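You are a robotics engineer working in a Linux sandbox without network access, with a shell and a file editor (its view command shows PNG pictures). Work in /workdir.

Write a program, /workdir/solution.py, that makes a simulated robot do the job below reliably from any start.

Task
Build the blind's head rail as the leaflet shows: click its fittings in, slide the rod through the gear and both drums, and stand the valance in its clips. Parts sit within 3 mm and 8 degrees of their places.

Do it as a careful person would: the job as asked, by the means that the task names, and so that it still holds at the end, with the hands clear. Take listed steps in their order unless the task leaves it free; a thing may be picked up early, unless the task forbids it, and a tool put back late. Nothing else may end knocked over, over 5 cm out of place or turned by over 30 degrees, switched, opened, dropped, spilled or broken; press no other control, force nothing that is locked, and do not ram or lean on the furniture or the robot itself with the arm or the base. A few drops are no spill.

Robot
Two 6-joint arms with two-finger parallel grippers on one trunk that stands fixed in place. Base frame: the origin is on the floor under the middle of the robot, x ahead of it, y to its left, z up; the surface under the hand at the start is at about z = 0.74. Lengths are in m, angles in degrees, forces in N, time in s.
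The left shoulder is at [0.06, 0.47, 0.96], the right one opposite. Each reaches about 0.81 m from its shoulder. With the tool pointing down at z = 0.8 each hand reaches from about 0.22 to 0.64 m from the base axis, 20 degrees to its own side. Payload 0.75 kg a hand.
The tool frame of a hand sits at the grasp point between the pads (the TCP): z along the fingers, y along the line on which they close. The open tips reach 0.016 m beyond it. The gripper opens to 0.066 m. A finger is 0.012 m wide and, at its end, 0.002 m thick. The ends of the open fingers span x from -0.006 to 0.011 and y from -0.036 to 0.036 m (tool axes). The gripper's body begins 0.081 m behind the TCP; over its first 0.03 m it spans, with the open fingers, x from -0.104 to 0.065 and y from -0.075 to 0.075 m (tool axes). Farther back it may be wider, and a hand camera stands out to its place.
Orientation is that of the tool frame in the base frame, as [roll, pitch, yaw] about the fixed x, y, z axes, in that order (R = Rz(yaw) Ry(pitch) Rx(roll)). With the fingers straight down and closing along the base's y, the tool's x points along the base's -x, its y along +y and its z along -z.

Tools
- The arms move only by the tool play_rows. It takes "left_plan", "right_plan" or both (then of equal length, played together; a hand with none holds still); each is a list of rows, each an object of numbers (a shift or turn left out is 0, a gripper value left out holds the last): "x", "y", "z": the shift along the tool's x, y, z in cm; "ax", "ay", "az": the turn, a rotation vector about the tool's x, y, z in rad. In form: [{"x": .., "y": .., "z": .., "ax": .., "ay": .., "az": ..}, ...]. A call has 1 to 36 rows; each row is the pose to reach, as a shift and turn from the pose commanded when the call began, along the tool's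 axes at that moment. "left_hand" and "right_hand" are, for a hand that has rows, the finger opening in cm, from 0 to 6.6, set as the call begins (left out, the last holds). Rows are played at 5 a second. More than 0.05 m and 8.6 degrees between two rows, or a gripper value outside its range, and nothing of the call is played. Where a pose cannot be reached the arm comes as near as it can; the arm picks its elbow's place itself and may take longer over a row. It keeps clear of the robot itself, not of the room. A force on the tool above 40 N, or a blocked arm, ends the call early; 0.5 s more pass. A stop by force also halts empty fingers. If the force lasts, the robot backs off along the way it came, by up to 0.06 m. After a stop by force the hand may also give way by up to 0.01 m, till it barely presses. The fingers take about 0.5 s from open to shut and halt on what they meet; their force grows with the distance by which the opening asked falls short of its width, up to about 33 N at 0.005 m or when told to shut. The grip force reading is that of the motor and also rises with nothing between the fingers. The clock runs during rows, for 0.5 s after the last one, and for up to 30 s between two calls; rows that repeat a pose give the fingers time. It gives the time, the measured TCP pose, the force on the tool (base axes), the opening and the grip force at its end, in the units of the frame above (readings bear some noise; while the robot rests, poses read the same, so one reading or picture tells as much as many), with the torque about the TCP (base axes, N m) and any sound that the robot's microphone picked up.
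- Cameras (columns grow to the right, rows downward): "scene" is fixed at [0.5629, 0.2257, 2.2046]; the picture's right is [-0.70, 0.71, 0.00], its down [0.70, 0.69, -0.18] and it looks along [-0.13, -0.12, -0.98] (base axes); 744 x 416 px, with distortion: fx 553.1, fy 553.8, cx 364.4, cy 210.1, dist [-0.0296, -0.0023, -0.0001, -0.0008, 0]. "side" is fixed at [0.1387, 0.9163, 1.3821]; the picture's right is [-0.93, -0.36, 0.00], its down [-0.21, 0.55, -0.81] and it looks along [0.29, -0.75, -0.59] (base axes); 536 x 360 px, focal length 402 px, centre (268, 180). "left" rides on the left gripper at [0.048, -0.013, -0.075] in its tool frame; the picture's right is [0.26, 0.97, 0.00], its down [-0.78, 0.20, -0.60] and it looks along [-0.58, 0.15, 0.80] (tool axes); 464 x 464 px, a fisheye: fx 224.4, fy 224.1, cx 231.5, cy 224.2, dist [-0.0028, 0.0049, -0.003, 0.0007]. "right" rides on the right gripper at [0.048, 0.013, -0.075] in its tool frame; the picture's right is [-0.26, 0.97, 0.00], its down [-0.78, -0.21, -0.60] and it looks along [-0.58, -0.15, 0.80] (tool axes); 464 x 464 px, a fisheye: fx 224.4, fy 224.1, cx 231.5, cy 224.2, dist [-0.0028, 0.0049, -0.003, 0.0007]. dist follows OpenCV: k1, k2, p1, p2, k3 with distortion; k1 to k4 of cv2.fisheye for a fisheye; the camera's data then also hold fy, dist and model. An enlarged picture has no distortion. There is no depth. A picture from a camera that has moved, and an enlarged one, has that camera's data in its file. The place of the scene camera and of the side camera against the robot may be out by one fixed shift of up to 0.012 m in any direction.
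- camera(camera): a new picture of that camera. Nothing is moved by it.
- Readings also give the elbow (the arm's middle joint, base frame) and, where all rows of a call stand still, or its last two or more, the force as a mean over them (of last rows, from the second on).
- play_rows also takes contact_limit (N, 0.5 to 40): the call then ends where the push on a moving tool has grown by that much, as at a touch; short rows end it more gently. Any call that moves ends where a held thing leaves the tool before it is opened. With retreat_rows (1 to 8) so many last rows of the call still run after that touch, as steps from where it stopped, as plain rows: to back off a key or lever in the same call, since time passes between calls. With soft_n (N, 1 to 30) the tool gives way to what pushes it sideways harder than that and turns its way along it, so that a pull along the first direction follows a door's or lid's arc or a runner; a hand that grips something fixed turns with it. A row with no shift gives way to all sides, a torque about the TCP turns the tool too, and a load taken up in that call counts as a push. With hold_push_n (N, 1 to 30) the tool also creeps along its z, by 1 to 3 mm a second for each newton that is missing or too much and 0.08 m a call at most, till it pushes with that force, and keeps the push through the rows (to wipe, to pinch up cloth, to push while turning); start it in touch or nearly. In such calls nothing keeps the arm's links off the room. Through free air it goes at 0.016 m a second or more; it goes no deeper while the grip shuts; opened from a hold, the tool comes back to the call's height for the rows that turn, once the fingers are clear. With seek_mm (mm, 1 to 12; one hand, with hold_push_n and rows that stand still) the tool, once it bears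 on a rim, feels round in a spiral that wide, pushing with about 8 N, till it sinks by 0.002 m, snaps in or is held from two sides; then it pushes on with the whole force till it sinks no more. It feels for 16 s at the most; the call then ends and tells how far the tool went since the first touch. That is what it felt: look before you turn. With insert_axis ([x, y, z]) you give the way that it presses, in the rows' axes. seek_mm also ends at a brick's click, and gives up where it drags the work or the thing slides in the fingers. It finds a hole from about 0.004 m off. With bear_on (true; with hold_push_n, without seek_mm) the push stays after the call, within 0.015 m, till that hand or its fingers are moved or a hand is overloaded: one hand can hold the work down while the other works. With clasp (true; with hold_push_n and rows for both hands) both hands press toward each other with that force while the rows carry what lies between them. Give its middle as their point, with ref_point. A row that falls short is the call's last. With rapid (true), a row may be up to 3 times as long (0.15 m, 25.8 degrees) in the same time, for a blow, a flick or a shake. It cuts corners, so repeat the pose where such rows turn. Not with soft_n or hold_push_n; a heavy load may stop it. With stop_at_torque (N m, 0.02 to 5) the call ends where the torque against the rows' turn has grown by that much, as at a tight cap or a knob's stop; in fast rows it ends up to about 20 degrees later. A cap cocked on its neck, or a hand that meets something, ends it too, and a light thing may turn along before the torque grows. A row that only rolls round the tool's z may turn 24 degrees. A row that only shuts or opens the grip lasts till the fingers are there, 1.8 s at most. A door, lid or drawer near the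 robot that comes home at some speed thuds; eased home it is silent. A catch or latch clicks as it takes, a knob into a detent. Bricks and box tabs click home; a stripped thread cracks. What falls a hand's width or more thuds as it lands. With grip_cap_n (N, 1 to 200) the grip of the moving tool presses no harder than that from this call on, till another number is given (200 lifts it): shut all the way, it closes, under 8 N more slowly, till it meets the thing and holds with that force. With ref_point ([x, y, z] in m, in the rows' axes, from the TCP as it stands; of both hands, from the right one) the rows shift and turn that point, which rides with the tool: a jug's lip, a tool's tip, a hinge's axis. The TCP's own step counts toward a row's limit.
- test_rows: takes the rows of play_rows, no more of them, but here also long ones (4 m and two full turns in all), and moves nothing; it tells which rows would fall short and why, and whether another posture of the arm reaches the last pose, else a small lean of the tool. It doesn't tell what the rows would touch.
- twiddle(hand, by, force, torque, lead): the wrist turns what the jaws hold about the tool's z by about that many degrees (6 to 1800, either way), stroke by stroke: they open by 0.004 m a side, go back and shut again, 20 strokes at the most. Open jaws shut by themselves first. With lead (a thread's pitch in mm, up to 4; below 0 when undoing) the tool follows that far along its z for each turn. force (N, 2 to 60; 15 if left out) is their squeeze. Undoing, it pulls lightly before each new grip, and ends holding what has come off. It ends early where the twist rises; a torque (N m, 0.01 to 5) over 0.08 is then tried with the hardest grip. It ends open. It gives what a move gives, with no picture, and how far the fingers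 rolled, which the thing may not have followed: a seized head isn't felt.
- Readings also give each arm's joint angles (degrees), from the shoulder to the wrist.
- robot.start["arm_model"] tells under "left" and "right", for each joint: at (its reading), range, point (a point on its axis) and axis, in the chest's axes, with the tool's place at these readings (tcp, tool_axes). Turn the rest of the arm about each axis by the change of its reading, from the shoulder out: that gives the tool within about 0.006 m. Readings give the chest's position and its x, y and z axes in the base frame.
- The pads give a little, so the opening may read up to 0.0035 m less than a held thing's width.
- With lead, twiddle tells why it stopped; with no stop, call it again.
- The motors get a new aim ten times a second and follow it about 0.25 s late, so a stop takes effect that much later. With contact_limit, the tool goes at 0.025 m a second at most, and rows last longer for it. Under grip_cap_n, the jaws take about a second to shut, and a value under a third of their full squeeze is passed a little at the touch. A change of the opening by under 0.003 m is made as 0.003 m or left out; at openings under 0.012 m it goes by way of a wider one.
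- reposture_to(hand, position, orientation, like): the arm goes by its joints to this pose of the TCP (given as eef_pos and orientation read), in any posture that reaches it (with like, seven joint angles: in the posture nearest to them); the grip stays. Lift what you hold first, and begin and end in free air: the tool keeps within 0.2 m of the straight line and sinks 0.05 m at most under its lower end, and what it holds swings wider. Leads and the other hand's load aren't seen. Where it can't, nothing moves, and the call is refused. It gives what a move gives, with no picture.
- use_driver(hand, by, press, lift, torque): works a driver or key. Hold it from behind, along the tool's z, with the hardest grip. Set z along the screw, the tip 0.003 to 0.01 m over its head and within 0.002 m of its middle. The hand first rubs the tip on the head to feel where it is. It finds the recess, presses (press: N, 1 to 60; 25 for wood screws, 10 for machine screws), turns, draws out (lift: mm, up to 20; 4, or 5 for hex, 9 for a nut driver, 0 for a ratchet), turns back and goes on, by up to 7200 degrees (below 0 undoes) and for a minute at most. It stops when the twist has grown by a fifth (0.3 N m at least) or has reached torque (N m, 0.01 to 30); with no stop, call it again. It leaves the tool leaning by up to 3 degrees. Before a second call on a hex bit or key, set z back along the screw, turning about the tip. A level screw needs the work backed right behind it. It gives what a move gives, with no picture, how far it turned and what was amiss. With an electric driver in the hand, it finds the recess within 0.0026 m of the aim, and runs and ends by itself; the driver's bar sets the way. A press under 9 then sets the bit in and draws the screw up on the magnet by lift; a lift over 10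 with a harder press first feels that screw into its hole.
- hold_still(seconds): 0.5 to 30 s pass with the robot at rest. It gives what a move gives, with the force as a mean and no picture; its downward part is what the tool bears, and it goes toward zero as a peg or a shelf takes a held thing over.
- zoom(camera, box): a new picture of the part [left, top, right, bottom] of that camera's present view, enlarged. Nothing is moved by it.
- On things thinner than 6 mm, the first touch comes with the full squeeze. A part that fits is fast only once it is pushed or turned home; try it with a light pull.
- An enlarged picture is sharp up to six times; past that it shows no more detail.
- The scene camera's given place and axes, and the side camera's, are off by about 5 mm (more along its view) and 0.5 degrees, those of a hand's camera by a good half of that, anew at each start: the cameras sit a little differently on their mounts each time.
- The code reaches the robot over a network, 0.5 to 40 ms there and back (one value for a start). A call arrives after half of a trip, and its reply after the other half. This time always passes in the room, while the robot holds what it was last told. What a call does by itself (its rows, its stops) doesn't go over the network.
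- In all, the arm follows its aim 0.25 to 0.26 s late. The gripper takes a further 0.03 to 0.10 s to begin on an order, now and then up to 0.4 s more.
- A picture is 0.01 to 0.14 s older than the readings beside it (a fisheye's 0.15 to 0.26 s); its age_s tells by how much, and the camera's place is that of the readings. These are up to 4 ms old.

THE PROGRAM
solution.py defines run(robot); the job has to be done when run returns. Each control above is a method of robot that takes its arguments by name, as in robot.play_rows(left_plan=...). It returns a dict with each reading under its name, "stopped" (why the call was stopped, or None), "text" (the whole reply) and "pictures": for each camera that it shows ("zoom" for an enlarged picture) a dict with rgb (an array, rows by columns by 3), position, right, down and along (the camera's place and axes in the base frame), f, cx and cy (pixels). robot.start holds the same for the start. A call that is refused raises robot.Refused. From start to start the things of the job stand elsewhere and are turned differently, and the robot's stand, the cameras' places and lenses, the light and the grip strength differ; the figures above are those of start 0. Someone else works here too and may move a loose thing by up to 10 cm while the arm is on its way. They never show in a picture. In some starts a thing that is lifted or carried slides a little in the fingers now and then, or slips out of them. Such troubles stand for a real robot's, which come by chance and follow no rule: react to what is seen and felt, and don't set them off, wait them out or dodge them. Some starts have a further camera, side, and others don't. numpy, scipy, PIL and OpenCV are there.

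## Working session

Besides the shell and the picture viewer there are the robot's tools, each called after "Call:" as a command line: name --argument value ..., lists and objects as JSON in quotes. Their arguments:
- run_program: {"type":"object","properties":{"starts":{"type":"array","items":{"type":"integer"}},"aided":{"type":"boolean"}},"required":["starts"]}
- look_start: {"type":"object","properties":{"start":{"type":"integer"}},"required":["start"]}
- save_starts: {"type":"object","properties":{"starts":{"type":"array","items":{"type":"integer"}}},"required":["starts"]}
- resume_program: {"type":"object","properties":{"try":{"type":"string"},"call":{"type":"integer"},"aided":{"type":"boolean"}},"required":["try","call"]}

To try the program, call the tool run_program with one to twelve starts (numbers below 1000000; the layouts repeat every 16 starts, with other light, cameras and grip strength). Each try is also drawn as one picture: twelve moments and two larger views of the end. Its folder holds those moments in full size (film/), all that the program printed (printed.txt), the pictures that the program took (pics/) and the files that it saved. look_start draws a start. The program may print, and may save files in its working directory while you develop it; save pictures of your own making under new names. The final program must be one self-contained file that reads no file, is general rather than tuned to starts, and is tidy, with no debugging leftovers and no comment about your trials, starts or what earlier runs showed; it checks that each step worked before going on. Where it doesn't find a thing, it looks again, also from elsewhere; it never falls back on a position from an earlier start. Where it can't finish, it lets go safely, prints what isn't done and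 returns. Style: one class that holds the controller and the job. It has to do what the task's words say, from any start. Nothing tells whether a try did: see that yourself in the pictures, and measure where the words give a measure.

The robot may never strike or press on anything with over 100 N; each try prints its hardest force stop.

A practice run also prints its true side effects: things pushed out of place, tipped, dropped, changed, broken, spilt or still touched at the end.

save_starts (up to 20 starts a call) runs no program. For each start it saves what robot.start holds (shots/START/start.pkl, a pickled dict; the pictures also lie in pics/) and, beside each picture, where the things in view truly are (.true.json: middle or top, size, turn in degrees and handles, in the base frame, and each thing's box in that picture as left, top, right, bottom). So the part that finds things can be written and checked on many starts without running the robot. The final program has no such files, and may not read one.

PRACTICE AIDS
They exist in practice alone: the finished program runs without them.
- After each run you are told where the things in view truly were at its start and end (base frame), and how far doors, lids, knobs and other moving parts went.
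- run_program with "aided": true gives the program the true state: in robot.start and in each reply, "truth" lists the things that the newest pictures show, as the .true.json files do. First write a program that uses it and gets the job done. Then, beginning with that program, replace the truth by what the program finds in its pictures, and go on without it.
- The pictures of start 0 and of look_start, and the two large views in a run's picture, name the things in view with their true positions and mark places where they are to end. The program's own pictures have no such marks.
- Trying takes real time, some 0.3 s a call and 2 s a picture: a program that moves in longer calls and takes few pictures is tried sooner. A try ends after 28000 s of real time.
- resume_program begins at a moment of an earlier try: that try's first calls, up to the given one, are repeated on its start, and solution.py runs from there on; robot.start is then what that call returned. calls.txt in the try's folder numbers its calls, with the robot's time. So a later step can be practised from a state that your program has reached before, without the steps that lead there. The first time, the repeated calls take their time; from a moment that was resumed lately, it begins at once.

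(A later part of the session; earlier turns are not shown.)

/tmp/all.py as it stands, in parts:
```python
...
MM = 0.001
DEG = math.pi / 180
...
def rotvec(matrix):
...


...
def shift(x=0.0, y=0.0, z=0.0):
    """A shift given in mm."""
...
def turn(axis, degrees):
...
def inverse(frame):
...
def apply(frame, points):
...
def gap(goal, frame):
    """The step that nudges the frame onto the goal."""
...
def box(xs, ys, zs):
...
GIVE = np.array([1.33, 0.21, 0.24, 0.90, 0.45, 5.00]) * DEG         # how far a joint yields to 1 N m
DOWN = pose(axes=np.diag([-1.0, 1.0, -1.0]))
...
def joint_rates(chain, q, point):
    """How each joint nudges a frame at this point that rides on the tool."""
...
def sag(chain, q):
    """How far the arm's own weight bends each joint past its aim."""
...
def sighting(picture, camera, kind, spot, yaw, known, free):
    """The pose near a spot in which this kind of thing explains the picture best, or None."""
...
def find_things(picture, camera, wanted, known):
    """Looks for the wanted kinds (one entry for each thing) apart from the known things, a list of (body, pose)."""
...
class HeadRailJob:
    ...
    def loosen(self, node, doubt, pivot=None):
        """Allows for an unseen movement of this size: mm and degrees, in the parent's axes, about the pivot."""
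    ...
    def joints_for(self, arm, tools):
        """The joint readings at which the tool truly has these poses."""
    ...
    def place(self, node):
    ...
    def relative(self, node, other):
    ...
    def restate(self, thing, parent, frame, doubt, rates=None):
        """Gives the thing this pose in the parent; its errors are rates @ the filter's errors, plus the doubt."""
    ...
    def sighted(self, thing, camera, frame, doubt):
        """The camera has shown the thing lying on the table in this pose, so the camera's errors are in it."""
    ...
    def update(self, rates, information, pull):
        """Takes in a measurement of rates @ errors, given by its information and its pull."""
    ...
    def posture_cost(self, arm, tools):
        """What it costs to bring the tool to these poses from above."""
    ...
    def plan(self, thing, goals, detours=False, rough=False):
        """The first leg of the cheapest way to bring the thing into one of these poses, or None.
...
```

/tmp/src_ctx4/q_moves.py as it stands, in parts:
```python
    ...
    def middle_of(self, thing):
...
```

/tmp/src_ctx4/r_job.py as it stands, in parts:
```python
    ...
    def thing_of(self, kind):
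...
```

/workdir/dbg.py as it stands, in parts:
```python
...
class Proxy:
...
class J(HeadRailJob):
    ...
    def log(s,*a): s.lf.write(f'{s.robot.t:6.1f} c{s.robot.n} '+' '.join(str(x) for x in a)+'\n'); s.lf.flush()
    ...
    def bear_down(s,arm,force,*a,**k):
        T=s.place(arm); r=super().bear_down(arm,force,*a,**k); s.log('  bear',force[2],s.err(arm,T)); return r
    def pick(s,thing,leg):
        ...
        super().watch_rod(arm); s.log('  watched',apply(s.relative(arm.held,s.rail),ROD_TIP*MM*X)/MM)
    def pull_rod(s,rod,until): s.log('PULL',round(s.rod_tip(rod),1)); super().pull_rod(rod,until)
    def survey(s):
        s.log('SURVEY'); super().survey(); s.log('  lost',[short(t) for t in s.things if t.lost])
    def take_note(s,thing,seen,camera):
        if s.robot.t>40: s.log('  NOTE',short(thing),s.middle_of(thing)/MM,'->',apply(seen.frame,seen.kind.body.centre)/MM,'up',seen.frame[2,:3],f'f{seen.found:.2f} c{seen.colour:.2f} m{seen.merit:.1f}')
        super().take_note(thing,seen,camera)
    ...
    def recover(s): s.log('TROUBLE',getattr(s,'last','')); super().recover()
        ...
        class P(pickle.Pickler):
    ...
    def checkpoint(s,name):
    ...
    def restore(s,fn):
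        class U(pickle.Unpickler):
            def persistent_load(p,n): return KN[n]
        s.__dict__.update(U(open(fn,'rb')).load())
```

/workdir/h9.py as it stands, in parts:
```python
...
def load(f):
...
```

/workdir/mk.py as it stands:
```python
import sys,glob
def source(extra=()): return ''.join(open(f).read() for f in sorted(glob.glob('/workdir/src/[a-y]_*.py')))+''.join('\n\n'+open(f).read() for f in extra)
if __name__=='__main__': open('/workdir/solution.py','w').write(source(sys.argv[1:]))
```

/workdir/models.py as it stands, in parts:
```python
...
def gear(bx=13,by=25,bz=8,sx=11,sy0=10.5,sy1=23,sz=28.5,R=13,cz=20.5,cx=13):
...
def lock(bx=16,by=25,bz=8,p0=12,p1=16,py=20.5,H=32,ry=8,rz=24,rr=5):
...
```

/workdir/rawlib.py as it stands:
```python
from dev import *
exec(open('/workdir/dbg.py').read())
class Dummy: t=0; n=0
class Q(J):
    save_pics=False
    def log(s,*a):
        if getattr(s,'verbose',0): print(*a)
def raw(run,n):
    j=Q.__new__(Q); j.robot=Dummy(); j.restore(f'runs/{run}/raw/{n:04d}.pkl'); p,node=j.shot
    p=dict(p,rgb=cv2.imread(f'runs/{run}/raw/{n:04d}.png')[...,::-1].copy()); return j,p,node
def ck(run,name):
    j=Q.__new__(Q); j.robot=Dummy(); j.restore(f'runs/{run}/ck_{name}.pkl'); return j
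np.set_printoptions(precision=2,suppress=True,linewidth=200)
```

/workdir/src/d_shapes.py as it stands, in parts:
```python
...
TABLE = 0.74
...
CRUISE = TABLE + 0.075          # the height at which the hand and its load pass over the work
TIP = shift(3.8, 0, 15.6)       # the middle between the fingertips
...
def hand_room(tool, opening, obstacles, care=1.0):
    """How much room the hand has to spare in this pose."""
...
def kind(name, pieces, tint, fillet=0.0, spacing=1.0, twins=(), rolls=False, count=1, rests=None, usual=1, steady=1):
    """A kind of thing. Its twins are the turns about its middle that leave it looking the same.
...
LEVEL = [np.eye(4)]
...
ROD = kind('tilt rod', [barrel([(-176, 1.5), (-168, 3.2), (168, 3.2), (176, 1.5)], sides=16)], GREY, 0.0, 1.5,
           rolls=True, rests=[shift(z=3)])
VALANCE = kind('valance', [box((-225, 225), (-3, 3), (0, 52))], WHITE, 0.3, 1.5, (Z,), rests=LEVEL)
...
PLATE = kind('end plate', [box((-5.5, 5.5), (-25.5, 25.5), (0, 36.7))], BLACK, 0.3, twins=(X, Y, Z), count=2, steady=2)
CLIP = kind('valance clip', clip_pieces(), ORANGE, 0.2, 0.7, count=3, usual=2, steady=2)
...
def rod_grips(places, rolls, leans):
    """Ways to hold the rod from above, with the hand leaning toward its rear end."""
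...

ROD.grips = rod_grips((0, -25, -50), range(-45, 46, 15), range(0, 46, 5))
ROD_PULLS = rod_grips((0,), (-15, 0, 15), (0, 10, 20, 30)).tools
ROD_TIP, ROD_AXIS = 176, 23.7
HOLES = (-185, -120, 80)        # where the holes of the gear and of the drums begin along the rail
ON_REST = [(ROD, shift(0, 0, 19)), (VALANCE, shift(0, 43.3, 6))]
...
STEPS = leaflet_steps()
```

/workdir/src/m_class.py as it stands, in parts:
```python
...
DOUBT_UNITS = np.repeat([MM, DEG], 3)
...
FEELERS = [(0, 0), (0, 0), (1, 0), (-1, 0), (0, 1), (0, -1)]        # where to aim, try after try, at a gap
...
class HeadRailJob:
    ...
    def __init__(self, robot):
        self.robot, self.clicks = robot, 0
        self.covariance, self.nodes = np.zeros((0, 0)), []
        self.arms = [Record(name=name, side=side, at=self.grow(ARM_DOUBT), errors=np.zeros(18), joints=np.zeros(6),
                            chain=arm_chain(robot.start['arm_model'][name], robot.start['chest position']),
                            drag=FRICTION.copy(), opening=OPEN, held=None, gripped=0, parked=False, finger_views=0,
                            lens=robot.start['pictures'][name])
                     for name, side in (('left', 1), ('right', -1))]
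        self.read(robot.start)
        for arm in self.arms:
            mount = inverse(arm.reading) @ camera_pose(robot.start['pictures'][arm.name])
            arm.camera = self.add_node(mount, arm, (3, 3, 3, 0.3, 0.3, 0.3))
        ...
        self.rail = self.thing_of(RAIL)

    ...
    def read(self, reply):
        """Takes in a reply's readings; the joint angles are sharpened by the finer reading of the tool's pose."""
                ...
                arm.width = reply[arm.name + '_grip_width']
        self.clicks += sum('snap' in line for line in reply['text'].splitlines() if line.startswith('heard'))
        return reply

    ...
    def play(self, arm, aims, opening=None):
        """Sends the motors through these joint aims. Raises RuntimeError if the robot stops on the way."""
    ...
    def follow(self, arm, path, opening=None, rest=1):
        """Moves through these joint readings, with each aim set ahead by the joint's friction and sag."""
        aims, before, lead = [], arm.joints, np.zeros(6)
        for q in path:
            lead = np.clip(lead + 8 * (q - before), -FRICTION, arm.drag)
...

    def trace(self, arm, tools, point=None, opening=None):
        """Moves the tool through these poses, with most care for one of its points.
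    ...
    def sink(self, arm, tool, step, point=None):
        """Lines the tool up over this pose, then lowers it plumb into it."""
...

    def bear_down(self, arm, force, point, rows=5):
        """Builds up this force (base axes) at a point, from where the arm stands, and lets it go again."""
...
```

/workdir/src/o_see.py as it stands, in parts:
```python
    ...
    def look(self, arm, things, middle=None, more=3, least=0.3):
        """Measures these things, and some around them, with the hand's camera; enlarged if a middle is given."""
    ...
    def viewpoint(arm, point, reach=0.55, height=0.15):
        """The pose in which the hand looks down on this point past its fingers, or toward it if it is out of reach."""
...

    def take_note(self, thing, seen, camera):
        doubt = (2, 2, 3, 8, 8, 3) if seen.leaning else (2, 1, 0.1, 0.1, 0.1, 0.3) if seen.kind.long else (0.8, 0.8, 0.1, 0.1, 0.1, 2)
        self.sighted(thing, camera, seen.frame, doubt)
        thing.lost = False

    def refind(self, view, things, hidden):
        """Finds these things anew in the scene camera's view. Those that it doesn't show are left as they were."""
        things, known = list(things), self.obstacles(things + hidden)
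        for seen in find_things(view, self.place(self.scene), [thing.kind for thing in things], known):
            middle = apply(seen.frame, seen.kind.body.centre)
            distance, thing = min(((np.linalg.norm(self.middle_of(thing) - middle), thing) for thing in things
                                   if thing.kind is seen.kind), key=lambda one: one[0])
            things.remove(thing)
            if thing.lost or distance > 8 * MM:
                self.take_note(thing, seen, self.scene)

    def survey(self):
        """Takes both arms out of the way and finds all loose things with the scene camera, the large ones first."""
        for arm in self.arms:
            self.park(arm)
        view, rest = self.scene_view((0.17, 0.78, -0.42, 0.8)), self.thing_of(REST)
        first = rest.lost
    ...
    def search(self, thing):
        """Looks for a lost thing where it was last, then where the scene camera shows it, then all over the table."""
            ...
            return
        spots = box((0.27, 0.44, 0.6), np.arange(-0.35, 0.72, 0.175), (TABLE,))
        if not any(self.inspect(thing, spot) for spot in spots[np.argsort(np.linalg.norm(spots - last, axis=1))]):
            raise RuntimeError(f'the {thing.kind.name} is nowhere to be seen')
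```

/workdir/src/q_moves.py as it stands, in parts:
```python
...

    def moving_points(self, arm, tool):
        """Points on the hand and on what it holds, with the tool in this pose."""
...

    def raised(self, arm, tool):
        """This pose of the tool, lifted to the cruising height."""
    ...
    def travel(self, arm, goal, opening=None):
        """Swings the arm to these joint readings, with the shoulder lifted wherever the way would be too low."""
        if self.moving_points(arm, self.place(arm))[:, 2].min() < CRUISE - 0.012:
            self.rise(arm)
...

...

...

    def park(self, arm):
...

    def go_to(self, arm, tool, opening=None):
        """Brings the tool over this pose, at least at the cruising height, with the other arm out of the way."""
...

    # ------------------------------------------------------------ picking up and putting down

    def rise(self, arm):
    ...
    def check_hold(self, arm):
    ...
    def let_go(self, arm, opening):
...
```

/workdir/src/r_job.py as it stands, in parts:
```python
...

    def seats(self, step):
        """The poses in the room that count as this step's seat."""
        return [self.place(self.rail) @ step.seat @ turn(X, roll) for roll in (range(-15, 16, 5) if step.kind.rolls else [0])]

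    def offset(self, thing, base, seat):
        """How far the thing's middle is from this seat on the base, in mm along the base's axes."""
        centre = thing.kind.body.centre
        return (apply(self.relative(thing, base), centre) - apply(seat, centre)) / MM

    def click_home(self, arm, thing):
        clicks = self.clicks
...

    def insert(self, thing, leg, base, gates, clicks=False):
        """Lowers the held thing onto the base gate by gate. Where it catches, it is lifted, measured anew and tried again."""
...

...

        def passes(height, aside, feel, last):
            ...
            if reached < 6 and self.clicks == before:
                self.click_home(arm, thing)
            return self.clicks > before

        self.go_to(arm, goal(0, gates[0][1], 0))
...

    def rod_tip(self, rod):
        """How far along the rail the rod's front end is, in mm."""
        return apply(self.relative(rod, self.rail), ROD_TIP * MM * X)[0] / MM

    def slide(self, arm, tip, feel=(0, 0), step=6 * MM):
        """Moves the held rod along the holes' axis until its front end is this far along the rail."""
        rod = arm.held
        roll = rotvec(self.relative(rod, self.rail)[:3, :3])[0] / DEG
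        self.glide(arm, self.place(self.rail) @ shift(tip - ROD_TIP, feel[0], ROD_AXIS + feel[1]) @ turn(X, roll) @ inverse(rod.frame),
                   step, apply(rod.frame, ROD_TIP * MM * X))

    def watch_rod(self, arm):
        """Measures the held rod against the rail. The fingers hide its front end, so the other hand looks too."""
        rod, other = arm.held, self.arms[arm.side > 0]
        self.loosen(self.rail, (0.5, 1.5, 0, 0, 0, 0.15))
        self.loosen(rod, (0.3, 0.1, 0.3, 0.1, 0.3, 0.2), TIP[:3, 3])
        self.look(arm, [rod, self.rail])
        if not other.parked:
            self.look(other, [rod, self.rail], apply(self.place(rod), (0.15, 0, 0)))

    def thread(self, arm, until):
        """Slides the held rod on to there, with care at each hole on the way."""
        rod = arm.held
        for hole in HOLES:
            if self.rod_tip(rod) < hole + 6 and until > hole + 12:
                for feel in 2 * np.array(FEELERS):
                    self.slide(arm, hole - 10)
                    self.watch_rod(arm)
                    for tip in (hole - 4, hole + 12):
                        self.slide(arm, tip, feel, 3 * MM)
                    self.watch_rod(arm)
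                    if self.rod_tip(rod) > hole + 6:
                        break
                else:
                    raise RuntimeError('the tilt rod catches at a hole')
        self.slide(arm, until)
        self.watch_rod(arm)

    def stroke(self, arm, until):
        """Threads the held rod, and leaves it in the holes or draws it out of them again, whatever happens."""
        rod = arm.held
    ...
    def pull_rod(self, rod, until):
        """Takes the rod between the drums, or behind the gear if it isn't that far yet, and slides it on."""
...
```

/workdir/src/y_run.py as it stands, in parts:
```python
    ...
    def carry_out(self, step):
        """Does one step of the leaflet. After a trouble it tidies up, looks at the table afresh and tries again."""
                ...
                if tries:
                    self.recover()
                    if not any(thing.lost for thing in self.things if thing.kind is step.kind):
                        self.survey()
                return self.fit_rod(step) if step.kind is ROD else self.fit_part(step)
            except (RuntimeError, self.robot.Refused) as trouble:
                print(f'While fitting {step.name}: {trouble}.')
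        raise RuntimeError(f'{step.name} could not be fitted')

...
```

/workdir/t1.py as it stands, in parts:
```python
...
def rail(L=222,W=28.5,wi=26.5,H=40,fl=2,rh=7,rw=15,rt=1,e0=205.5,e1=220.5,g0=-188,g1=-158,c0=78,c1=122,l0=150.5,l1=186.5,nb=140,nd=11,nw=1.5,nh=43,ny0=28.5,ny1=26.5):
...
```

View /workdir/v/m.png

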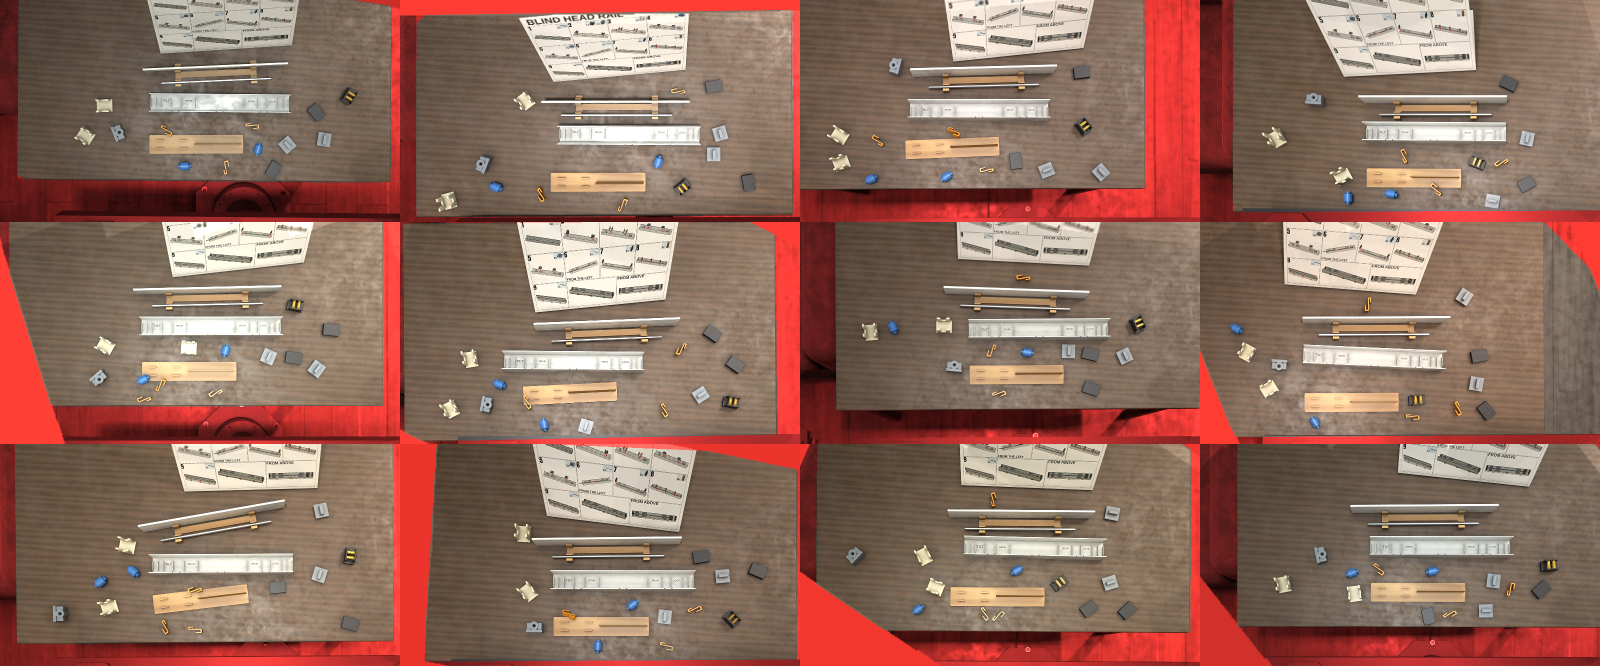

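```bash
cd /workdir && python3 - <<'E'
def sub(f,a,b,n=1):
    p='/workdir/src/'+f; s=open(p).read(); assert s.count(a)>=1,(f,a); assert n!=1 or s.count(a)==1,(f,a,s.count(a)); open(p,'w').write(s.replace(a,b))
def between(f,a,b,new):
    p='/workdir/src/'+f; s=open(p).read(); i=s.index(a); j=s.index(b,i) if b else len(s); open(p,'w').write(s[:i]+new+s[j:])
open('/workdir/ed.py','w').write('''def sub(f,a,b,n=1):
    p='/workdir/src/'+f; s=open(p).read(); assert s.count(a)>=1,(f,a); assert n!=1 or s.count(a)==1,(f,a,s.count(a)); open(p,'w').write(s.replace(a,b))
def between(f,a,b,new):
    p='/workdir/src/'+f; s=open(p).read(); i=s.index(a); j=s.index(b,i) if b else len(s); open(p,'w').write(s[:i]+new+s[j:])
''')
# shapes
sub('d_shapes.py','''ROD_PULLS = rod_grips((0,), (-15, 0, 15), (0, 10, 20, 30)).tools
''','''# The shut fingers push the rod's rear end with an outer face, and hold the rail down by a cover or by its floor.
ROD_PUSHES = np.array([turn(X, roll) @ turn(Y, -lean) @ turn(Z, 90 * side) @ DOWN @ shift(0, 3 * side, 6.5) @ inverse(TIP)
                       for roll in range(-30, 31, 5) for lean in (5, 10, 15) for side in (1, -1)])
RAIL_PRESSES = np.array([shift(x, 0, z + 5.2 * math.sin(abs(lean) * DEG)) @ turn(Z, yaw) @ turn(Y, lean) @ DOWN @ inverse(TIP)
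                         for x, z in ((99.8, 50.4), (195.7, 1.9), (213, 1.9)) for yaw in range(0, 360, 15)
                         for lean in range(-40, 41, 10)])
''')
# class
sub('m_class.py','''parked=False, finger_views=0,
                            lens''','''parked=False, bearing=False,
                            finger_views=0, lens''')
sub('m_class.py','''        self.clicks += sum('snap' in line for line in reply['text'].splitlines() if line.startswith('heard'))
''','''        heard = ' '.join(line for line in reply['text'].splitlines() if line.startswith('heard'))
        self.clicks += heard.count('snap') - heard.count('pop')
''')
sub('m_class.py','''        aims, before, lead = [], arm.joints, np.zeros(6)
''','''        aims, before, lead, arm.bearing = [], arm.joints, np.zeros(6), False
''')
between('m_class.py','    def bear_down',None,'''    def bear_down(self, arm, force, point):
        """Builds up this downward force at a point, from where the arm stands. It stays till the arm is moved."""
        start = arm.joints - sag(arm.chain, arm.joints)
        torques = -force * joint_rates(arm.chain, arm.joints, point)[2]
        self.play(arm, [start + GIVE * torques * min(k / 5, 1) for k in range(1, 8)])
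        arm.bearing = True

    def ease(self, arm):
        self.follow(arm, [arm.joints], rest=0)
''')
sub('q_moves.py','''        if self.moving_points(arm, self.place(arm))[:, 2].min() < CRUISE - 0.012:''','''        if arm.bearing or self.moving_points(arm, self.place(arm))[:, 2].min() < CRUISE - 0.012:''')
between('q_moves.py','    def go_to','    # ------------------------------------------------------------ picking','''    def go_to(self, arm, tool, opening=None, alone=True):
        """Brings the tool over this pose, at least at the cruising height; if alone, with the other arm out of the way."""
        if alone:
            self.park(self.other(arm))
        self.travel(arm, self.joints_for(arm, self.raised(arm, tool)), opening)

''')
sub('q_moves.py','''    def moving_points(''','''    def other(self, arm):
        return self.arms[arm.side > 0]

    def moving_points(''')
# seeing
between('o_see.py','    def take_note','    def survey','''    def take_note(self, thing, seen, camera):
        """Takes over a sighting. Of the poses that look alike, the one nearest to the thing's last is meant."""
        doubt = (2, 2, 3, 8, 8, 3) if seen.leaning else (2, 1, 0.1, 0.1, 0.1, 0.3) if seen.kind.long else (0.8, 0.8, 0.1, 0.1, 0.1, 2)
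        twin = max(thing.kind.twins if thing.kind is PLATE else LEVEL,
                   key=lambda twin: np.trace((inverse(self.place(thing)) @ seen.frame @ twin)[:3, :3]))
        self.sighted(thing, camera, seen.frame @ twin, doubt)
        thing.lost = False

    def refind(self, view, things, hidden):
        """Finds these things anew in the scene camera's view. Those that it doesn't show are left as they were."""
        things, known = list(things), self.obstacles(things + hidden)
        sightings = find_things(view, self.place(self.scene), [thing.kind for thing in things], known)
        pairs = [(np.linalg.norm(self.middle_of(thing) - apply(seen.frame, seen.kind.body.centre)), seen, thing)
                 for seen in sightings for thing in things if thing.kind is seen.kind]
        while pairs:
            distance, seen, thing = min(pairs, key=lambda pair: pair[0])
            pairs = [pair for pair in pairs if pair[1] is not seen and pair[2] is not thing]
            if thing.lost or (0.008 < distance < 0.15 and seen.merit > 1.8):
                self.take_note(thing, seen, self.scene)

''')
sub('o_see.py','''        spots = box((0.27, 0.44, 0.6), np.arange(-0.35, 0.72, 0.175), (TABLE,))
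''','''        spots = box((0.3, 0.46, 0.62), np.arange(-0.3, 0.6, 0.175), (TABLE,))
''')
# job
between('r_job.py','    def seats','    def offset','''    def seats(self, step):
        """The poses in the room that count as this step's seat."""
        yaws = (0,) if step.kind in (CLIP, VALANCE) else (0, 180)
        return [self.place(self.rail) @ step.seat @ turn(Z, yaw) @ turn(X, roll)
                for yaw in yaws for roll in (range(-15, 16, 5) if step.kind.rolls else [0])]

''')
between('r_job.py','    def click_home','    def insert','''    def click_home(self, arm, thing, base, seat):
        """Presses the held thing down ever harder till it clicks.

        An end plate looks alike either way up but clicks only one way, so one that is down in silence is upside down.
        """
        clicks = self.clicks
        for force in (22, 30, 36):
            self.bear_down(arm, force, self.middle_of(thing))
            self.ease(arm)
            if self.clicks > clicks:
                return
        if thing.kind is PLATE and self.offset(thing, base, seat)[2] < 1.5:
            thing.frame, arm.way_back.frame = (frame @ PLATE.twins[1] for frame in (thing.frame, arm.way_back.frame))
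            self.loosen(base, (2, 2, 0, 0, 0, 0.5))
            raise RuntimeError('it does not click this way up')

''')
sub('r_job.py','''                self.click_home(arm, thing)
            return self.clicks > before
''','''                self.click_home(arm, thing, base, seat)
            return reached < 6 and self.clicks > before
''')
between('r_job.py','    def rod_tip',None,'''    def rod_tip(self, rod):
        """How far along the rail the rod's front end is, in mm."""
        return apply(self.relative(rod, self.rail), ROD_TIP * MM * X)[0] / MM

    def easiest(self, arm, ways, but=()):
        """The index of the easiest of these ways for the shut hand; a way is a list of poses that it goes through."""
        costs, obstacles = self.posture_cost(arm, ways).sum(1), self.obstacles(but)
        for k in np.argsort(costs):
            if np.isfinite(costs[k]) and min(hand_room(shift(z=4) @ tool, 0, obstacles) for tool in ways[k]) > 2 * MM:
                return k
        raise RuntimeError(f'the {arm.name} hand finds no room at the rail')

    def hold_rail(self, arm):
        """Holds the light rail down on the table with shut fingers, so that the rod doesn't drag it along."""
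        if not arm.bearing:
            press = RAIL_PRESSES[self.easiest(arm, self.place(self.rail) @ RAIL_PRESSES[:, None])]
            self.go_to(arm, self.place(self.rail) @ press, alone=False)
            self.locate_rail(arm)
            self.glide(arm, shift(z=15) @ self.place(self.rail) @ press, opening=0)
            self.sink(arm, shift(z=-1) @ self.place(self.rail) @ press, 4 * MM)
            self.bear_down(arm, 15, apply(self.place(arm), TIP[:3, 3]))

    def locate_rail(self, arm):
        """Measures the rail anew, with the parts in it, which show best how far it has slid lengthwise."""
        self.loosen(self.rail, (1.5, 4, 0, 0, 0, 0.3))
        if not self.look(arm, [self.rail], more=5)[0]:
            self.rail.lost = True
            raise RuntimeError('the head rail is not where it was')

    def slide(self, arm, tip, feel=(0, 0), step=6 * MM):
        """Moves the held rod along the holes' axis until its front end is this far along the rail."""
        rod = arm.held
        roll = rotvec(self.relative(rod, self.rail)[:3, :3])[0] / DEG
        self.glide(arm, self.place(self.rail) @ shift(tip - ROD_TIP, feel[0], ROD_AXIS + feel[1]) @ turn(X, roll) @ inverse(rod.frame),
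                   step, apply(rod.frame, ROD_TIP * MM * X))

    def watch_rod(self, arm):
        """Measures the held rod against the rail. The fingers hide its front end, so the other hand looks too."""
        rod = arm.held
        self.loosen(self.rail, (0.5, 1.5, 0, 0, 0, 0.15))
        self.loosen(rod, (0.3, 0.1, 0.3, 0.1, 0.3, 0.2), TIP[:3, 3])
        self.look(arm, [rod, self.rail])
        self.look(self.other(arm), [rod, self.rail], apply(self.place(rod), (0.15, 0, 0)))

    def thread(self, arm):
        """Slides the held rod through the gear under the other hand's eye, then through the left drum with the rail held."""
        rod, (gear, drum, _) = arm.held, HOLES
        for feel in 2 * np.array(FEELERS):
            self.slide(arm, gear - 10)
            self.watch_rod(arm)
            for tip in (gear - 4, gear + 12):
                self.slide(arm, tip, feel, 3 * MM)
            self.watch_rod(arm)
            if self.rod_tip(rod) > gear + 6:
                break
        else:
            raise RuntimeError('the tilt rod catches at the gear')
        self.slide(arm, drum - 15)
        self.watch_rod(arm)
        self.hold_rail(self.other(arm))
        for feel in 2 * np.array(FEELERS):
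            for tip in (drum - 5, drum + 24):
                self.slide(arm, tip, feel, 3 * MM)
            if self.rod_tip(rod) > drum + 10:
                return self.slide(arm, gear - 22 + ROD_TIP - (inverse(rod.frame) @ TIP)[0, 3] / MM)
        raise RuntimeError('the tilt rod catches at the left drum')

    def start_rod(self, rod):
        """Takes the rod and slides it in from the left till the fingers are at the gear. If that fails, it is drawn out again."""
        if rod.lost:
            self.search(rod)
        lined_up = self.place(self.rail) @ shift(HOLES[0] - 15 - ROD_TIP, 0, ROD_AXIS)
        leg = self.plan(rod, [lined_up @ turn(X, roll) for roll in range(-45, 46, 15)])
        if leg is None:
            raise RuntimeError('no way was found to bring the tilt rod to the gear')
        self.pick(rod, leg)
        arm, other = leg.arm, self.other(leg.arm)
        self.go_to(arm, leg.frame @ inverse(rod.frame))
        self.go_to(other, self.viewpoint(other, apply(self.place(self.rail), (-0.2, 0, 0))), alone=False)
        self.locate_rail(other)
        self.check_hold(arm)
        self.look(other, [rod, self.rail])
        try:
            self.slide(arm, HOLES[0] - 15)
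            self.thread(arm)
        finally:
            tip = self.rod_tip(rod)
            if tip > HOLES[1] + 10:
                self.ease(arm)
                self.let_go(arm, 0.02)
                self.restate(rod, self.rail, shift(tip - ROD_TIP, 0, ROD_AXIS), (2, 1, 1, 0, 1, 1))
            else:
                self.slide(arm, HOLES[0] - 15)

    def push_rod(self, rod, home):
        """Pushes the rod's rear end with shut fingers till its front end, beyond the right drum, stops at the cord lock.

        The soft arm falls behind its aim where the rod stops, and runs on to its aim if it has slipped past the rod.
        """
        arm, start = self.arms[0], self.rod_tip(rod) - 20

        def behind(tip, aside=0.0, up=0.0):
            return self.place(self.rail) @ shift(tip - 2 * ROD_TIP, aside, ROD_AXIS + up)

        def push(tip, feel=(0, 0), step=4 * MM):
            self.glide(arm, behind(tip, *feel) @ way, step)
            return (inverse(behind(0)) @ self.place(arm) @ inverse(way))[0, 3] / MM

        way = ROD_PUSHES[self.easiest(arm, np.array([behind(start), behind(home)]) @ ROD_PUSHES[:, None], [rod])]
        self.hold_rail(self.other(arm))
        self.go_to(arm, behind(start) @ way, alone=False)
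        if not self.look(arm, [rod, self.rail])[0]:
            raise RuntimeError('the tilt rod is not where it was')
        aside = apply(self.relative(rod, self.rail), -ROD_TIP * MM * X)[1] / MM
        self.glide(arm, behind(start, aside, 20) @ way, opening=0)
        self.sink(arm, behind(start, aside) @ way, 5 * MM)
        push(start + 22, (aside, 0))
        for feel in 2 * np.array(FEELERS) if start < HOLES[2] else ():
            push(HOLES[2] - 4)
            push(HOLES[2] - 12)
            if push(HOLES[2] + 24, feel, 3 * MM) > HOLES[2] + 10:
                break
        else:
            raise RuntimeError('the tilt rod catches at the right drum')
        for beyond in (6, 16):
            reached = push(home + beyond)
            if reached > home + 4:
                break
        push(reached - 10)
        self.rise(arm)
        if abs(reached - home) > 4:
            raise RuntimeError('the tilt rod does not go all the way in')

    def fit_rod(self, step):
        rod = self.thing_of(ROD)
        if rod.parent is not self.rail:
            self.start_rod(rod)
        self.push_rod(rod, step.seat[0, 3] / MM + ROD_TIP)
        self.restate(rod, self.rail, step.seat, (1, 0.5, 0.5, 0, 0.2, 0.2))
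        self.rise(self.arms[1])
        self.locate_rail(self.arms[0])
        rod.step = step
''')
sub('r_job.py','''        for feel in 2 * np.array(FEELERS) if start < HOLES[2] else ():
            push(HOLES[2] - 4)
            push(HOLES[2] - 12)
            if push(HOLES[2] + 24, feel, 3 * MM) > HOLES[2] + 10:
                break
        else:''','''        for feel in 2 * np.array(FEELERS):
            push(HOLES[2] - 4)
            push(HOLES[2] - 12)
            if push(HOLES[2] + 24, feel, 3 * MM) > HOLES[2] + 10:
                break
        else:''')
sub('y_run.py','''                    self.recover()
                    if not any(thing.lost for thing in self.things if thing.kind is step.kind):
                        self.survey()
''','''                    self.recover()
                    if not any(thing.lost for thing in self.things if thing.kind is step.kind):
                        self.survey()
                    if self.rail.lost:
                        self.search(self.rail)
''')
p='/workdir/dbg.py'; s=open(p).read()
s=s.replace("s.log('  bear',force[2],","s.log('  bear',force,")
s=s.replace("""    def pull_rod(s,rod,until): s.log('PULL',round(s.rod_tip(rod),1)); super().pull_rod(rod,until)
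""","""    def push_rod(s,rod,home):
        s.log('PUSH',round(s.rod_tip(rod),1)); s.pushing=True
        try: super().push_rod(rod,home)
        finally: s.pushing=False
    def glide(s,arm,tool,*a,**k):
        super().glide(arm,tool,*a,**k)
        if getattr(s,'pushing',0): B=inverse(s.place(s.rail)); s.log('  glide',arm.name,(B@tool@TIP)[:3,3]/MM,'->',(B@s.place(arm)@TIP)[:3,3]/MM)
    def hold_rail(s,arm):
        super().hold_rail(arm); T=s.relative(arm,s.rail)@TIP; s.log('HOLD',T[:3,3]/MM,'z',T[:3,2]*10)
    def locate_rail(s,arm):
        b=s.place(s.rail); super().locate_rail(arm); s.log('  rail moved',gap(s.place(s.rail),b)/DOUBT_UNITS)
""")
s=s.replace("""        s.__dict__.update(U(open(fn,'rb')).load())
""","""        s.__dict__.update(U(open(fn,'rb')).load())
        for a in s.arms: a.bearing=getattr(a,'bearing',False)
""")
open(p,'w').write(s)
E
cat > x9.py <<'E'
def run(robot):
    import glob,re
    best=None
    for f in glob.glob('/workdir/runs/*/log.txt'):
        for m in re.finditer(r'([\d.]+) c(\d+) CHECKPOINT (\w+)',open(f).read()):
            if abs(float(m[1])-robot.start['time'])<0.06:
                j=J.__new__(J); j.restore(os.path.dirname(f)+f'/ck_{m[3]}.pkl')
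                d=sum(np.linalg.norm(a.reading[:3,3]-robot.start[a.name+'_eef_pos']) for a in j.arms)
                if best is None or d<best[0]: best=(d,j,int(m[2]),m[3],f)
    d,j,n,name,f=best
    j.lf=open('log.txt','w'); os.makedirs('ov',exist_ok=True); j.robot=Proxy(robot); j.robot.n=n; j.robot.t=robot.start['time']; t0=time.time()
    j.log('RESUME',f,name,d)
    first=0 if name=='prep' else int(name[1:])+1
    try:
        for k,step in list(enumerate(STEPS))[first:first+COUNT]: j.carry_out(step); j.checkpoint(f's{k}')
        for arm in j.arms: j.park(arm)
        j.log('DONE')
    except Exception: j.log(traceback.format_exc())
    j.log('real',time.time()-t0,'cpu',time.process_time())
COUNT=1
E
python3 mk.py dbg.py x9.py && cat > h11.py <<'E'
from rawlib import *
for s in range(49,60):
    try: j=ck(f'024_start{s}','s7')
    except FileNotFoundError: continue
    R=j.place(j.rail); rod=j.thing_of(ROD); rod.lost=True
    k=j.easiest(j.arms[1],R@RAIL_PRESSES[:,None]); T=RAIL_PRESSES[k]@TIP
    w=j.easiest(j.arms[0],np.array([R@shift(-380,0,ROD_AXIS),R@shift(-200,0,ROD_AXIS)])@ROD_PUSHES[:,None],[rod]); P=ROD_PUSHES[w]@TIP
    print(s,R[:2,3],T[:3,3]/MM,T[:3,2],j.posture_cost(j.arms[1],R@RAIL_PRESSES[k]).round(2),'|',P[:3,3]/MM,P[:3,2],j.posture_cost(j.arms[0],R@shift(-200,0,ROD_AXIS)@ROD_PUSHES[w]).round(2))
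E
python3 h11.py
```

```text
49 [0.44 0.08] [213.    0.    1.9] [ 0.  0. -1.] 0.0 | [-2.42  0.   -6.74] [ 0.09  0.   -1.  ] 0.07Traceback (most recent call last):
  File "/workdir/h11.py", line 6, in <module>
    k=j.easiest(j.arms[1],R@RAIL_PRESSES[:,None]); T=RAIL_PRESSES[k]@TIP
  File "/tmp/all.py", line 1856, in easiest
    raise RuntimeError(f'the {arm.name} hand finds no room at the rail')
RuntimeError: the right hand finds no room at the rail
```

```bash
cd /workdir && python3 - <<'E'
from ed import *
between('d_shapes.py','# The shut fingers push','ROD_TIP, ROD_AXIS','''def rail_presses():
    """Poses in which the shut fingers hold the rail down: by the right cover's knob, or by its floor near the right end."""
    turns = [turn(Z, way) @ turn(Y, lean) @ turn(Z, yaw) @ DOWN
             for way in range(-90, 1, 15) for lean in range(0, -46, -9) for yaw in range(0, 360, 15)]
    return np.array([shift(x, 0, z + 5.2 * abs(tool[2, 0])) @ tool @ inverse(TIP)
                     for x, z in ((99.8, 50.4), (193, 1.9), (210, 1.9), (213, 1.9)) for tool in turns])


RAIL_PRESSES = rail_presses()
ROD_PUSHES = np.array([turn(X, roll) @ turn(Y, -lean) @ turn(Z, 90 * side) @ DOWN @ shift(0, 3 * side, 6.5) @ inverse(TIP)
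                       for roll in range(-30, 31, 5) for lean in (5, 10, 15) for side in (1, -1)])      # from its rear end
''')
sub('d_shapes.py','range(0, 46, 5))\ndef rail_presses','range(0, 46, 5))\n\n\ndef rail_presses')
sub('d_shapes.py','for lean in range(0, -46, -9)','for lean in range(0, 46, 9)')
E
cat > h11.py <<'E'
from rawlib import *
import glob
for f in sorted(glob.glob('runs/024_start*/ck_prep.pkl'))+sorted(glob.glob('runs/023_start4[4-7]/ck_prep.pkl')):
    run=f.split('/')[1]
    try: j=ck(run,'prep')
    except Exception as e: print(run,'old'); continue
    for st in STEPS[:8]:
        t=next(t for t in j.things if t.kind is st.kind and t.parent is None); t.parent=j.rail; t.frame=st.seat
    R=j.place(j.rail); rod=j.thing_of(ROD); rod.lost=True; t0=time.time()
    try:
        k=j.easiest(j.arms[1],R@RAIL_PRESSES[:,None]); T=RAIL_PRESSES[k]@TIP; print(run,R[:2,3],T[:3,3]/MM,T[:3,2],j.posture_cost(j.arms[1],R@RAIL_PRESSES[k]).round(2),end=' | ')
    except RuntimeError as e: print(run,R[:2,3],e,end=' | ')
    try:
        w=j.easiest(j.arms[0],np.array([R@shift(-380,0,ROD_AXIS),R@shift(-200,0,ROD_AXIS)])@ROD_PUSHES[:,None],[rod]); P=ROD_PUSHES[w]@TIP
        print(P[:3,3]/MM,P[:3,2],j.posture_cost(j.arms[0],R@shift(-200,0,ROD_AXIS)@ROD_PUSHES[w]).round(2),round(time.time()-t0,1))
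    except RuntimeError as e: print(e)
E
python3 h11.py; ls runs/023_start44
```

```text
024_start48 [0.5  0.07] [213.     0.     2.69] [-0.08  0.14 -0.99] 0.06 | [-2.42  0.   -6.74] [ 0.09  0.   -1.  ] 0.07 0.0
024_start49 [0.44 0.08] [213.    0.    1.9] [ 0.  0. -1.] 0.0 | [-2.42  0.   -6.74] [ 0.09  0.   -1.  ] 0.07 0.0
024_start50 [0.52 0.25] the right hand finds no room at the rail | [-2.42  0.   -6.74] [ 0.09  0.   -1.  ] 0.07 0.1
024_start51 [0.42 0.06] [213.    0.    1.9] [ 0.  0. -1.] 0.0 | [-2.42  0.   -6.74] [ 0.09  0.   -1.  ] 0.07 0.0
024_start52 [0.52 0.2 ] [193.     0.     4.96] [-0.59  0.   -0.81] 1.04 | [-2.42  0.   -6.74] [ 0.09  0.   -1.  ] 0.07 0.1
024_start53 [0.41 0.26] [193.     0.     4.26] [-0.45  0.   -0.89] 0.62 | [-2.42  0.   -6.74] [ 0.09  0.   -1.  ] 0.07 0.1
024_start54 [0.52 0.03] [213.     0.     2.71] [-0.    0.16 -0.99] 0.04 | [-2.42  0.   -6.74] [ 0.09  0.   -1.  ] 0.07 0.0
024_start55 [0.42 0.26] [193.     0.     4.26] [-0.45  0.   -0.89] 0.58 | [-2.42  0.   -6.74] [ 0.09  0.   -1.  ] 0.07 0.0
024_start56 [0.47 0.07] [213.    0.    1.9] [ 0.  0. -1.] 0.01 | [-2.42  0.   -6.74] [ 0.09  0.   -1.  ] 0.07 0.0
024_start57 [0.42 0.11] [213.    0.    1.9] [ 0.  0. -1.] 0.0 | [-2.42  0.   -6.74] [ 0.09  0.   -1.  ] 0.07 0.0
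024_start58 [0.54 0.03] [213.     0.     2.69] [-0.08  0.14 -0.99] 0.06 | [-2.42  0.59 -6.71] [ 0.09  0.09 -0.99] 0.08 0.0
024_start59 [0.51 0.03] [213.     0.     2.71] [-0.    0.16 -0.99] 0.03 | [-2.42  0.   -6.74] [ 0.09  0.   -1.  ] 0.07 0.0
023_start44 [0.47 0.16] [213.     0.     2.69] [-0.08  0.14 -0.99] 0.25 | [-2.42  0.   -6.74] [ 0.09  0.   -1.  ] 0.06 0.0
023_start45 [0.48 0.2 ] [193.     0.     4.26] [-0.45  0.   -0.89] 0.64 | [-2.42  0.   -6.74] [ 0.09  0.   -1.  ] 0.07 0.1
023_start46 [0.42 0.11] [213.    0.    1.9] [ 0.  0. -1.] 0.01 | [-2.42  0.   -6.74] [ 0.09  0.   -1.  ] 0.07 0.0
023_start47 [0.42 0.13] [213.     0.     2.71] [-0.    0.16 -0.99] 0.03 | [-2.42  0.   -6.74] [ 0.09  0.   -1.  ] 0.07 0.0
calls.log
calls.txt
ck_prep.pkl
ck_s0.pkl
ck_s1.pkl
ck_s2.pkl
ck_s3.pkl
film
film.png
log.txt
ov
pics
printed.txt
raw
solution.py
```

```bash
cd /workdir && python3 - <<'E'
from ed import *
sub('d_shapes.py','''    return np.array([shift(x, 0, z + 5.2 * abs(tool[2, 0])) @ tool @ inverse(TIP)
                     for x, z in ((99.8, 50.4), (193, 1.9), (210, 1.9), (213, 1.9)) for tool in turns])''','''    spots = (99.8, 0, 50.4), (213, 0, 1.9), (193, 0, 1.9), (193, 16, 1.9), (211, 18, 1.9)
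    return np.array([shift(x, y, z + 5.2 * abs(tool[2, 0])) @ tool @ inverse(TIP) for x, y, z in spots for tool in turns])''')
E
python3 h11.py | cut -d'|' -f1; python3 mk.py dbg.py x9.py
```

```text
024_start48 [0.5  0.07] [213.     0.     2.69] [-0.08  0.14 -0.99] 0.06 
024_start49 [0.44 0.08] [213.    0.    1.9] [ 0.  0. -1.] 0.0 
024_start50 [0.52 0.25] [211.    18.     4.55] [-0.29  0.51 -0.81] 2.01 
024_start51 [0.42 0.06] [213.    0.    1.9] [ 0.  0. -1.] 0.0 
024_start52 [0.52 0.2 ] [211.    18.     4.26] [-0.12  0.44 -0.89] 0.85 
024_start53 [0.41 0.26] [193.     0.     4.26] [-0.45  0.   -0.89] 0.62 
024_start54 [0.52 0.03] [213.     0.     2.71] [-0.    0.16 -0.99] 0.04 
024_start55 [0.42 0.26] [193.     0.     4.26] [-0.45  0.   -0.89] 0.58 
024_start56 [0.47 0.07] [213.    0.    1.9] [ 0.  0. -1.] 0.01 
024_start57 [0.42 0.11] [213.    0.    1.9] [ 0.  0. -1.] 0.0 
024_start58 [0.54 0.03] [213.     0.     2.69] [-0.08  0.14 -0.99] 0.06 
024_start59 [0.51 0.03] [213.     0.     2.71] [-0.    0.16 -0.99] 0.03 
023_start44 [0.47 0.16] [213.     0.     2.69] [-0.08  0.14 -0.99] 0.25 
023_start45 [0.48 0.2 ] [211.    18.     4.26] [-0.12  0.44 -0.89] 0.52 
023_start46 [0.42 0.11] [213.    0.    1.9] [ 0.  0. -1.] 0.01 
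023_start47 [0.42 0.13] [213.     0.     2.71] [-0.    0.16 -0.99] 0.03 
```

Call:
resume_program --try "024_start51" --call 275

```text
start 51: the program ran to its end; ended at 1061 s after 230 calls; force stops 0; side effects: hr rail is still touched; picture: runs/025_start51/film.png
truly, at the start (base frame, m): head rail middle [0.42, 0.06, 0.761], turned -90.0 degrees; ladder drum middle [0.214, 0.336, 0.753], turned 1.0 degrees; ladder drum middle [0.228, 0.199, 0.753], turned -100.0 degrees; tilt rod middle [0.478, 0.06, 0.759], turned -90.0 degrees; valance middle [0.521, 0.061, 0.772], turned -90.0 degrees; tilt gear middle [0.523, 0.439, 0.753], turned -3.0 degrees; cord lock middle [0.328, -0.071, 0.756], turned -21.0 degrees; drum cradle middle [0.404, 0.565, 0.757], turned 120.0 degrees; drum cover middle [0.407, -0.23, 0.75], turned -102.0 degrees; end plate middle [0.583, -0.171, 0.745], turned 156.0 degrees; drum cradle middle [0.282, 0.356, 0.757], turned -151.0 degrees; drum cover middle [0.208, -0.12, 0.75], turned 170.0 degrees; end plate middle [0.263, -0.229, 0.745], turned -150.0 degrees; valance clip middle [0.245, 0.057, 0.753], turned -163.0 degrees; valance clip middle [0.33, -0.148, 0.748], turned 40.0 degrees; valance clip middle [0.348, 0.158, 0.748], turned -57.0 degrees
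truly, at the end (base frame, m): head rail middle [0.419, 0.057, 0.761], turned -91.0 degrees; ladder drum middle [0.42, 0.156, 0.764], turned -91.0 degrees; ladder drum middle [0.417, -0.043, 0.764], turned 89.0 degrees; tilt rod middle [0.419, 0.081, 0.763], turned -91.0 degrees; valance middle [0.521, 0.061, 0.772], turned -90.0 degrees; tilt gear middle [0.422, 0.229, 0.76], turned 89.0 degrees; cord lock middle [0.416, -0.111, 0.76], turned -91.0 degrees; drum cradle middle [0.421, 0.157, 0.761], turned -91.0 degrees; drum cover middle [0.421, 0.157, 0.782], turned 90.0 degrees; end plate middle [0.583, -0.171, 0.745], turned 156.0 degrees; drum cradle middle [0.417, -0.043, 0.761], turned -91.0 degrees; drum cover middle [0.417, -0.043, 0.782], turned 90.0 degrees; end plate middle [0.263, -0.229, 0.745], turned -150.0 degrees; valance clip middle [0.245, 0.057, 0.753], turned -163.0 degrees; valance clip middle [0.33, -0.148, 0.748], turned 40.0 degrees; valance clip middle [0.348, 0.158, 0.748], turned -57.0 degrees
While fitting the tilt rod: the tilt rod does not go all the way in.
While fitting the tilt rod: the tilt rod is not where it was.
While fitting the tilt rod: the tilt rod is not where it was.
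While fitting the tilt rod: the tilt rod is not where it was.
While fitting the tilt rod: the tilt rod is not where it was.
While fitting the tilt rod: the tilt rod is not where it was.
While fitting the tilt rod: the tilt rod is not where it was.
While fitting the tilt rod: the tilt rod is not where it was.
```

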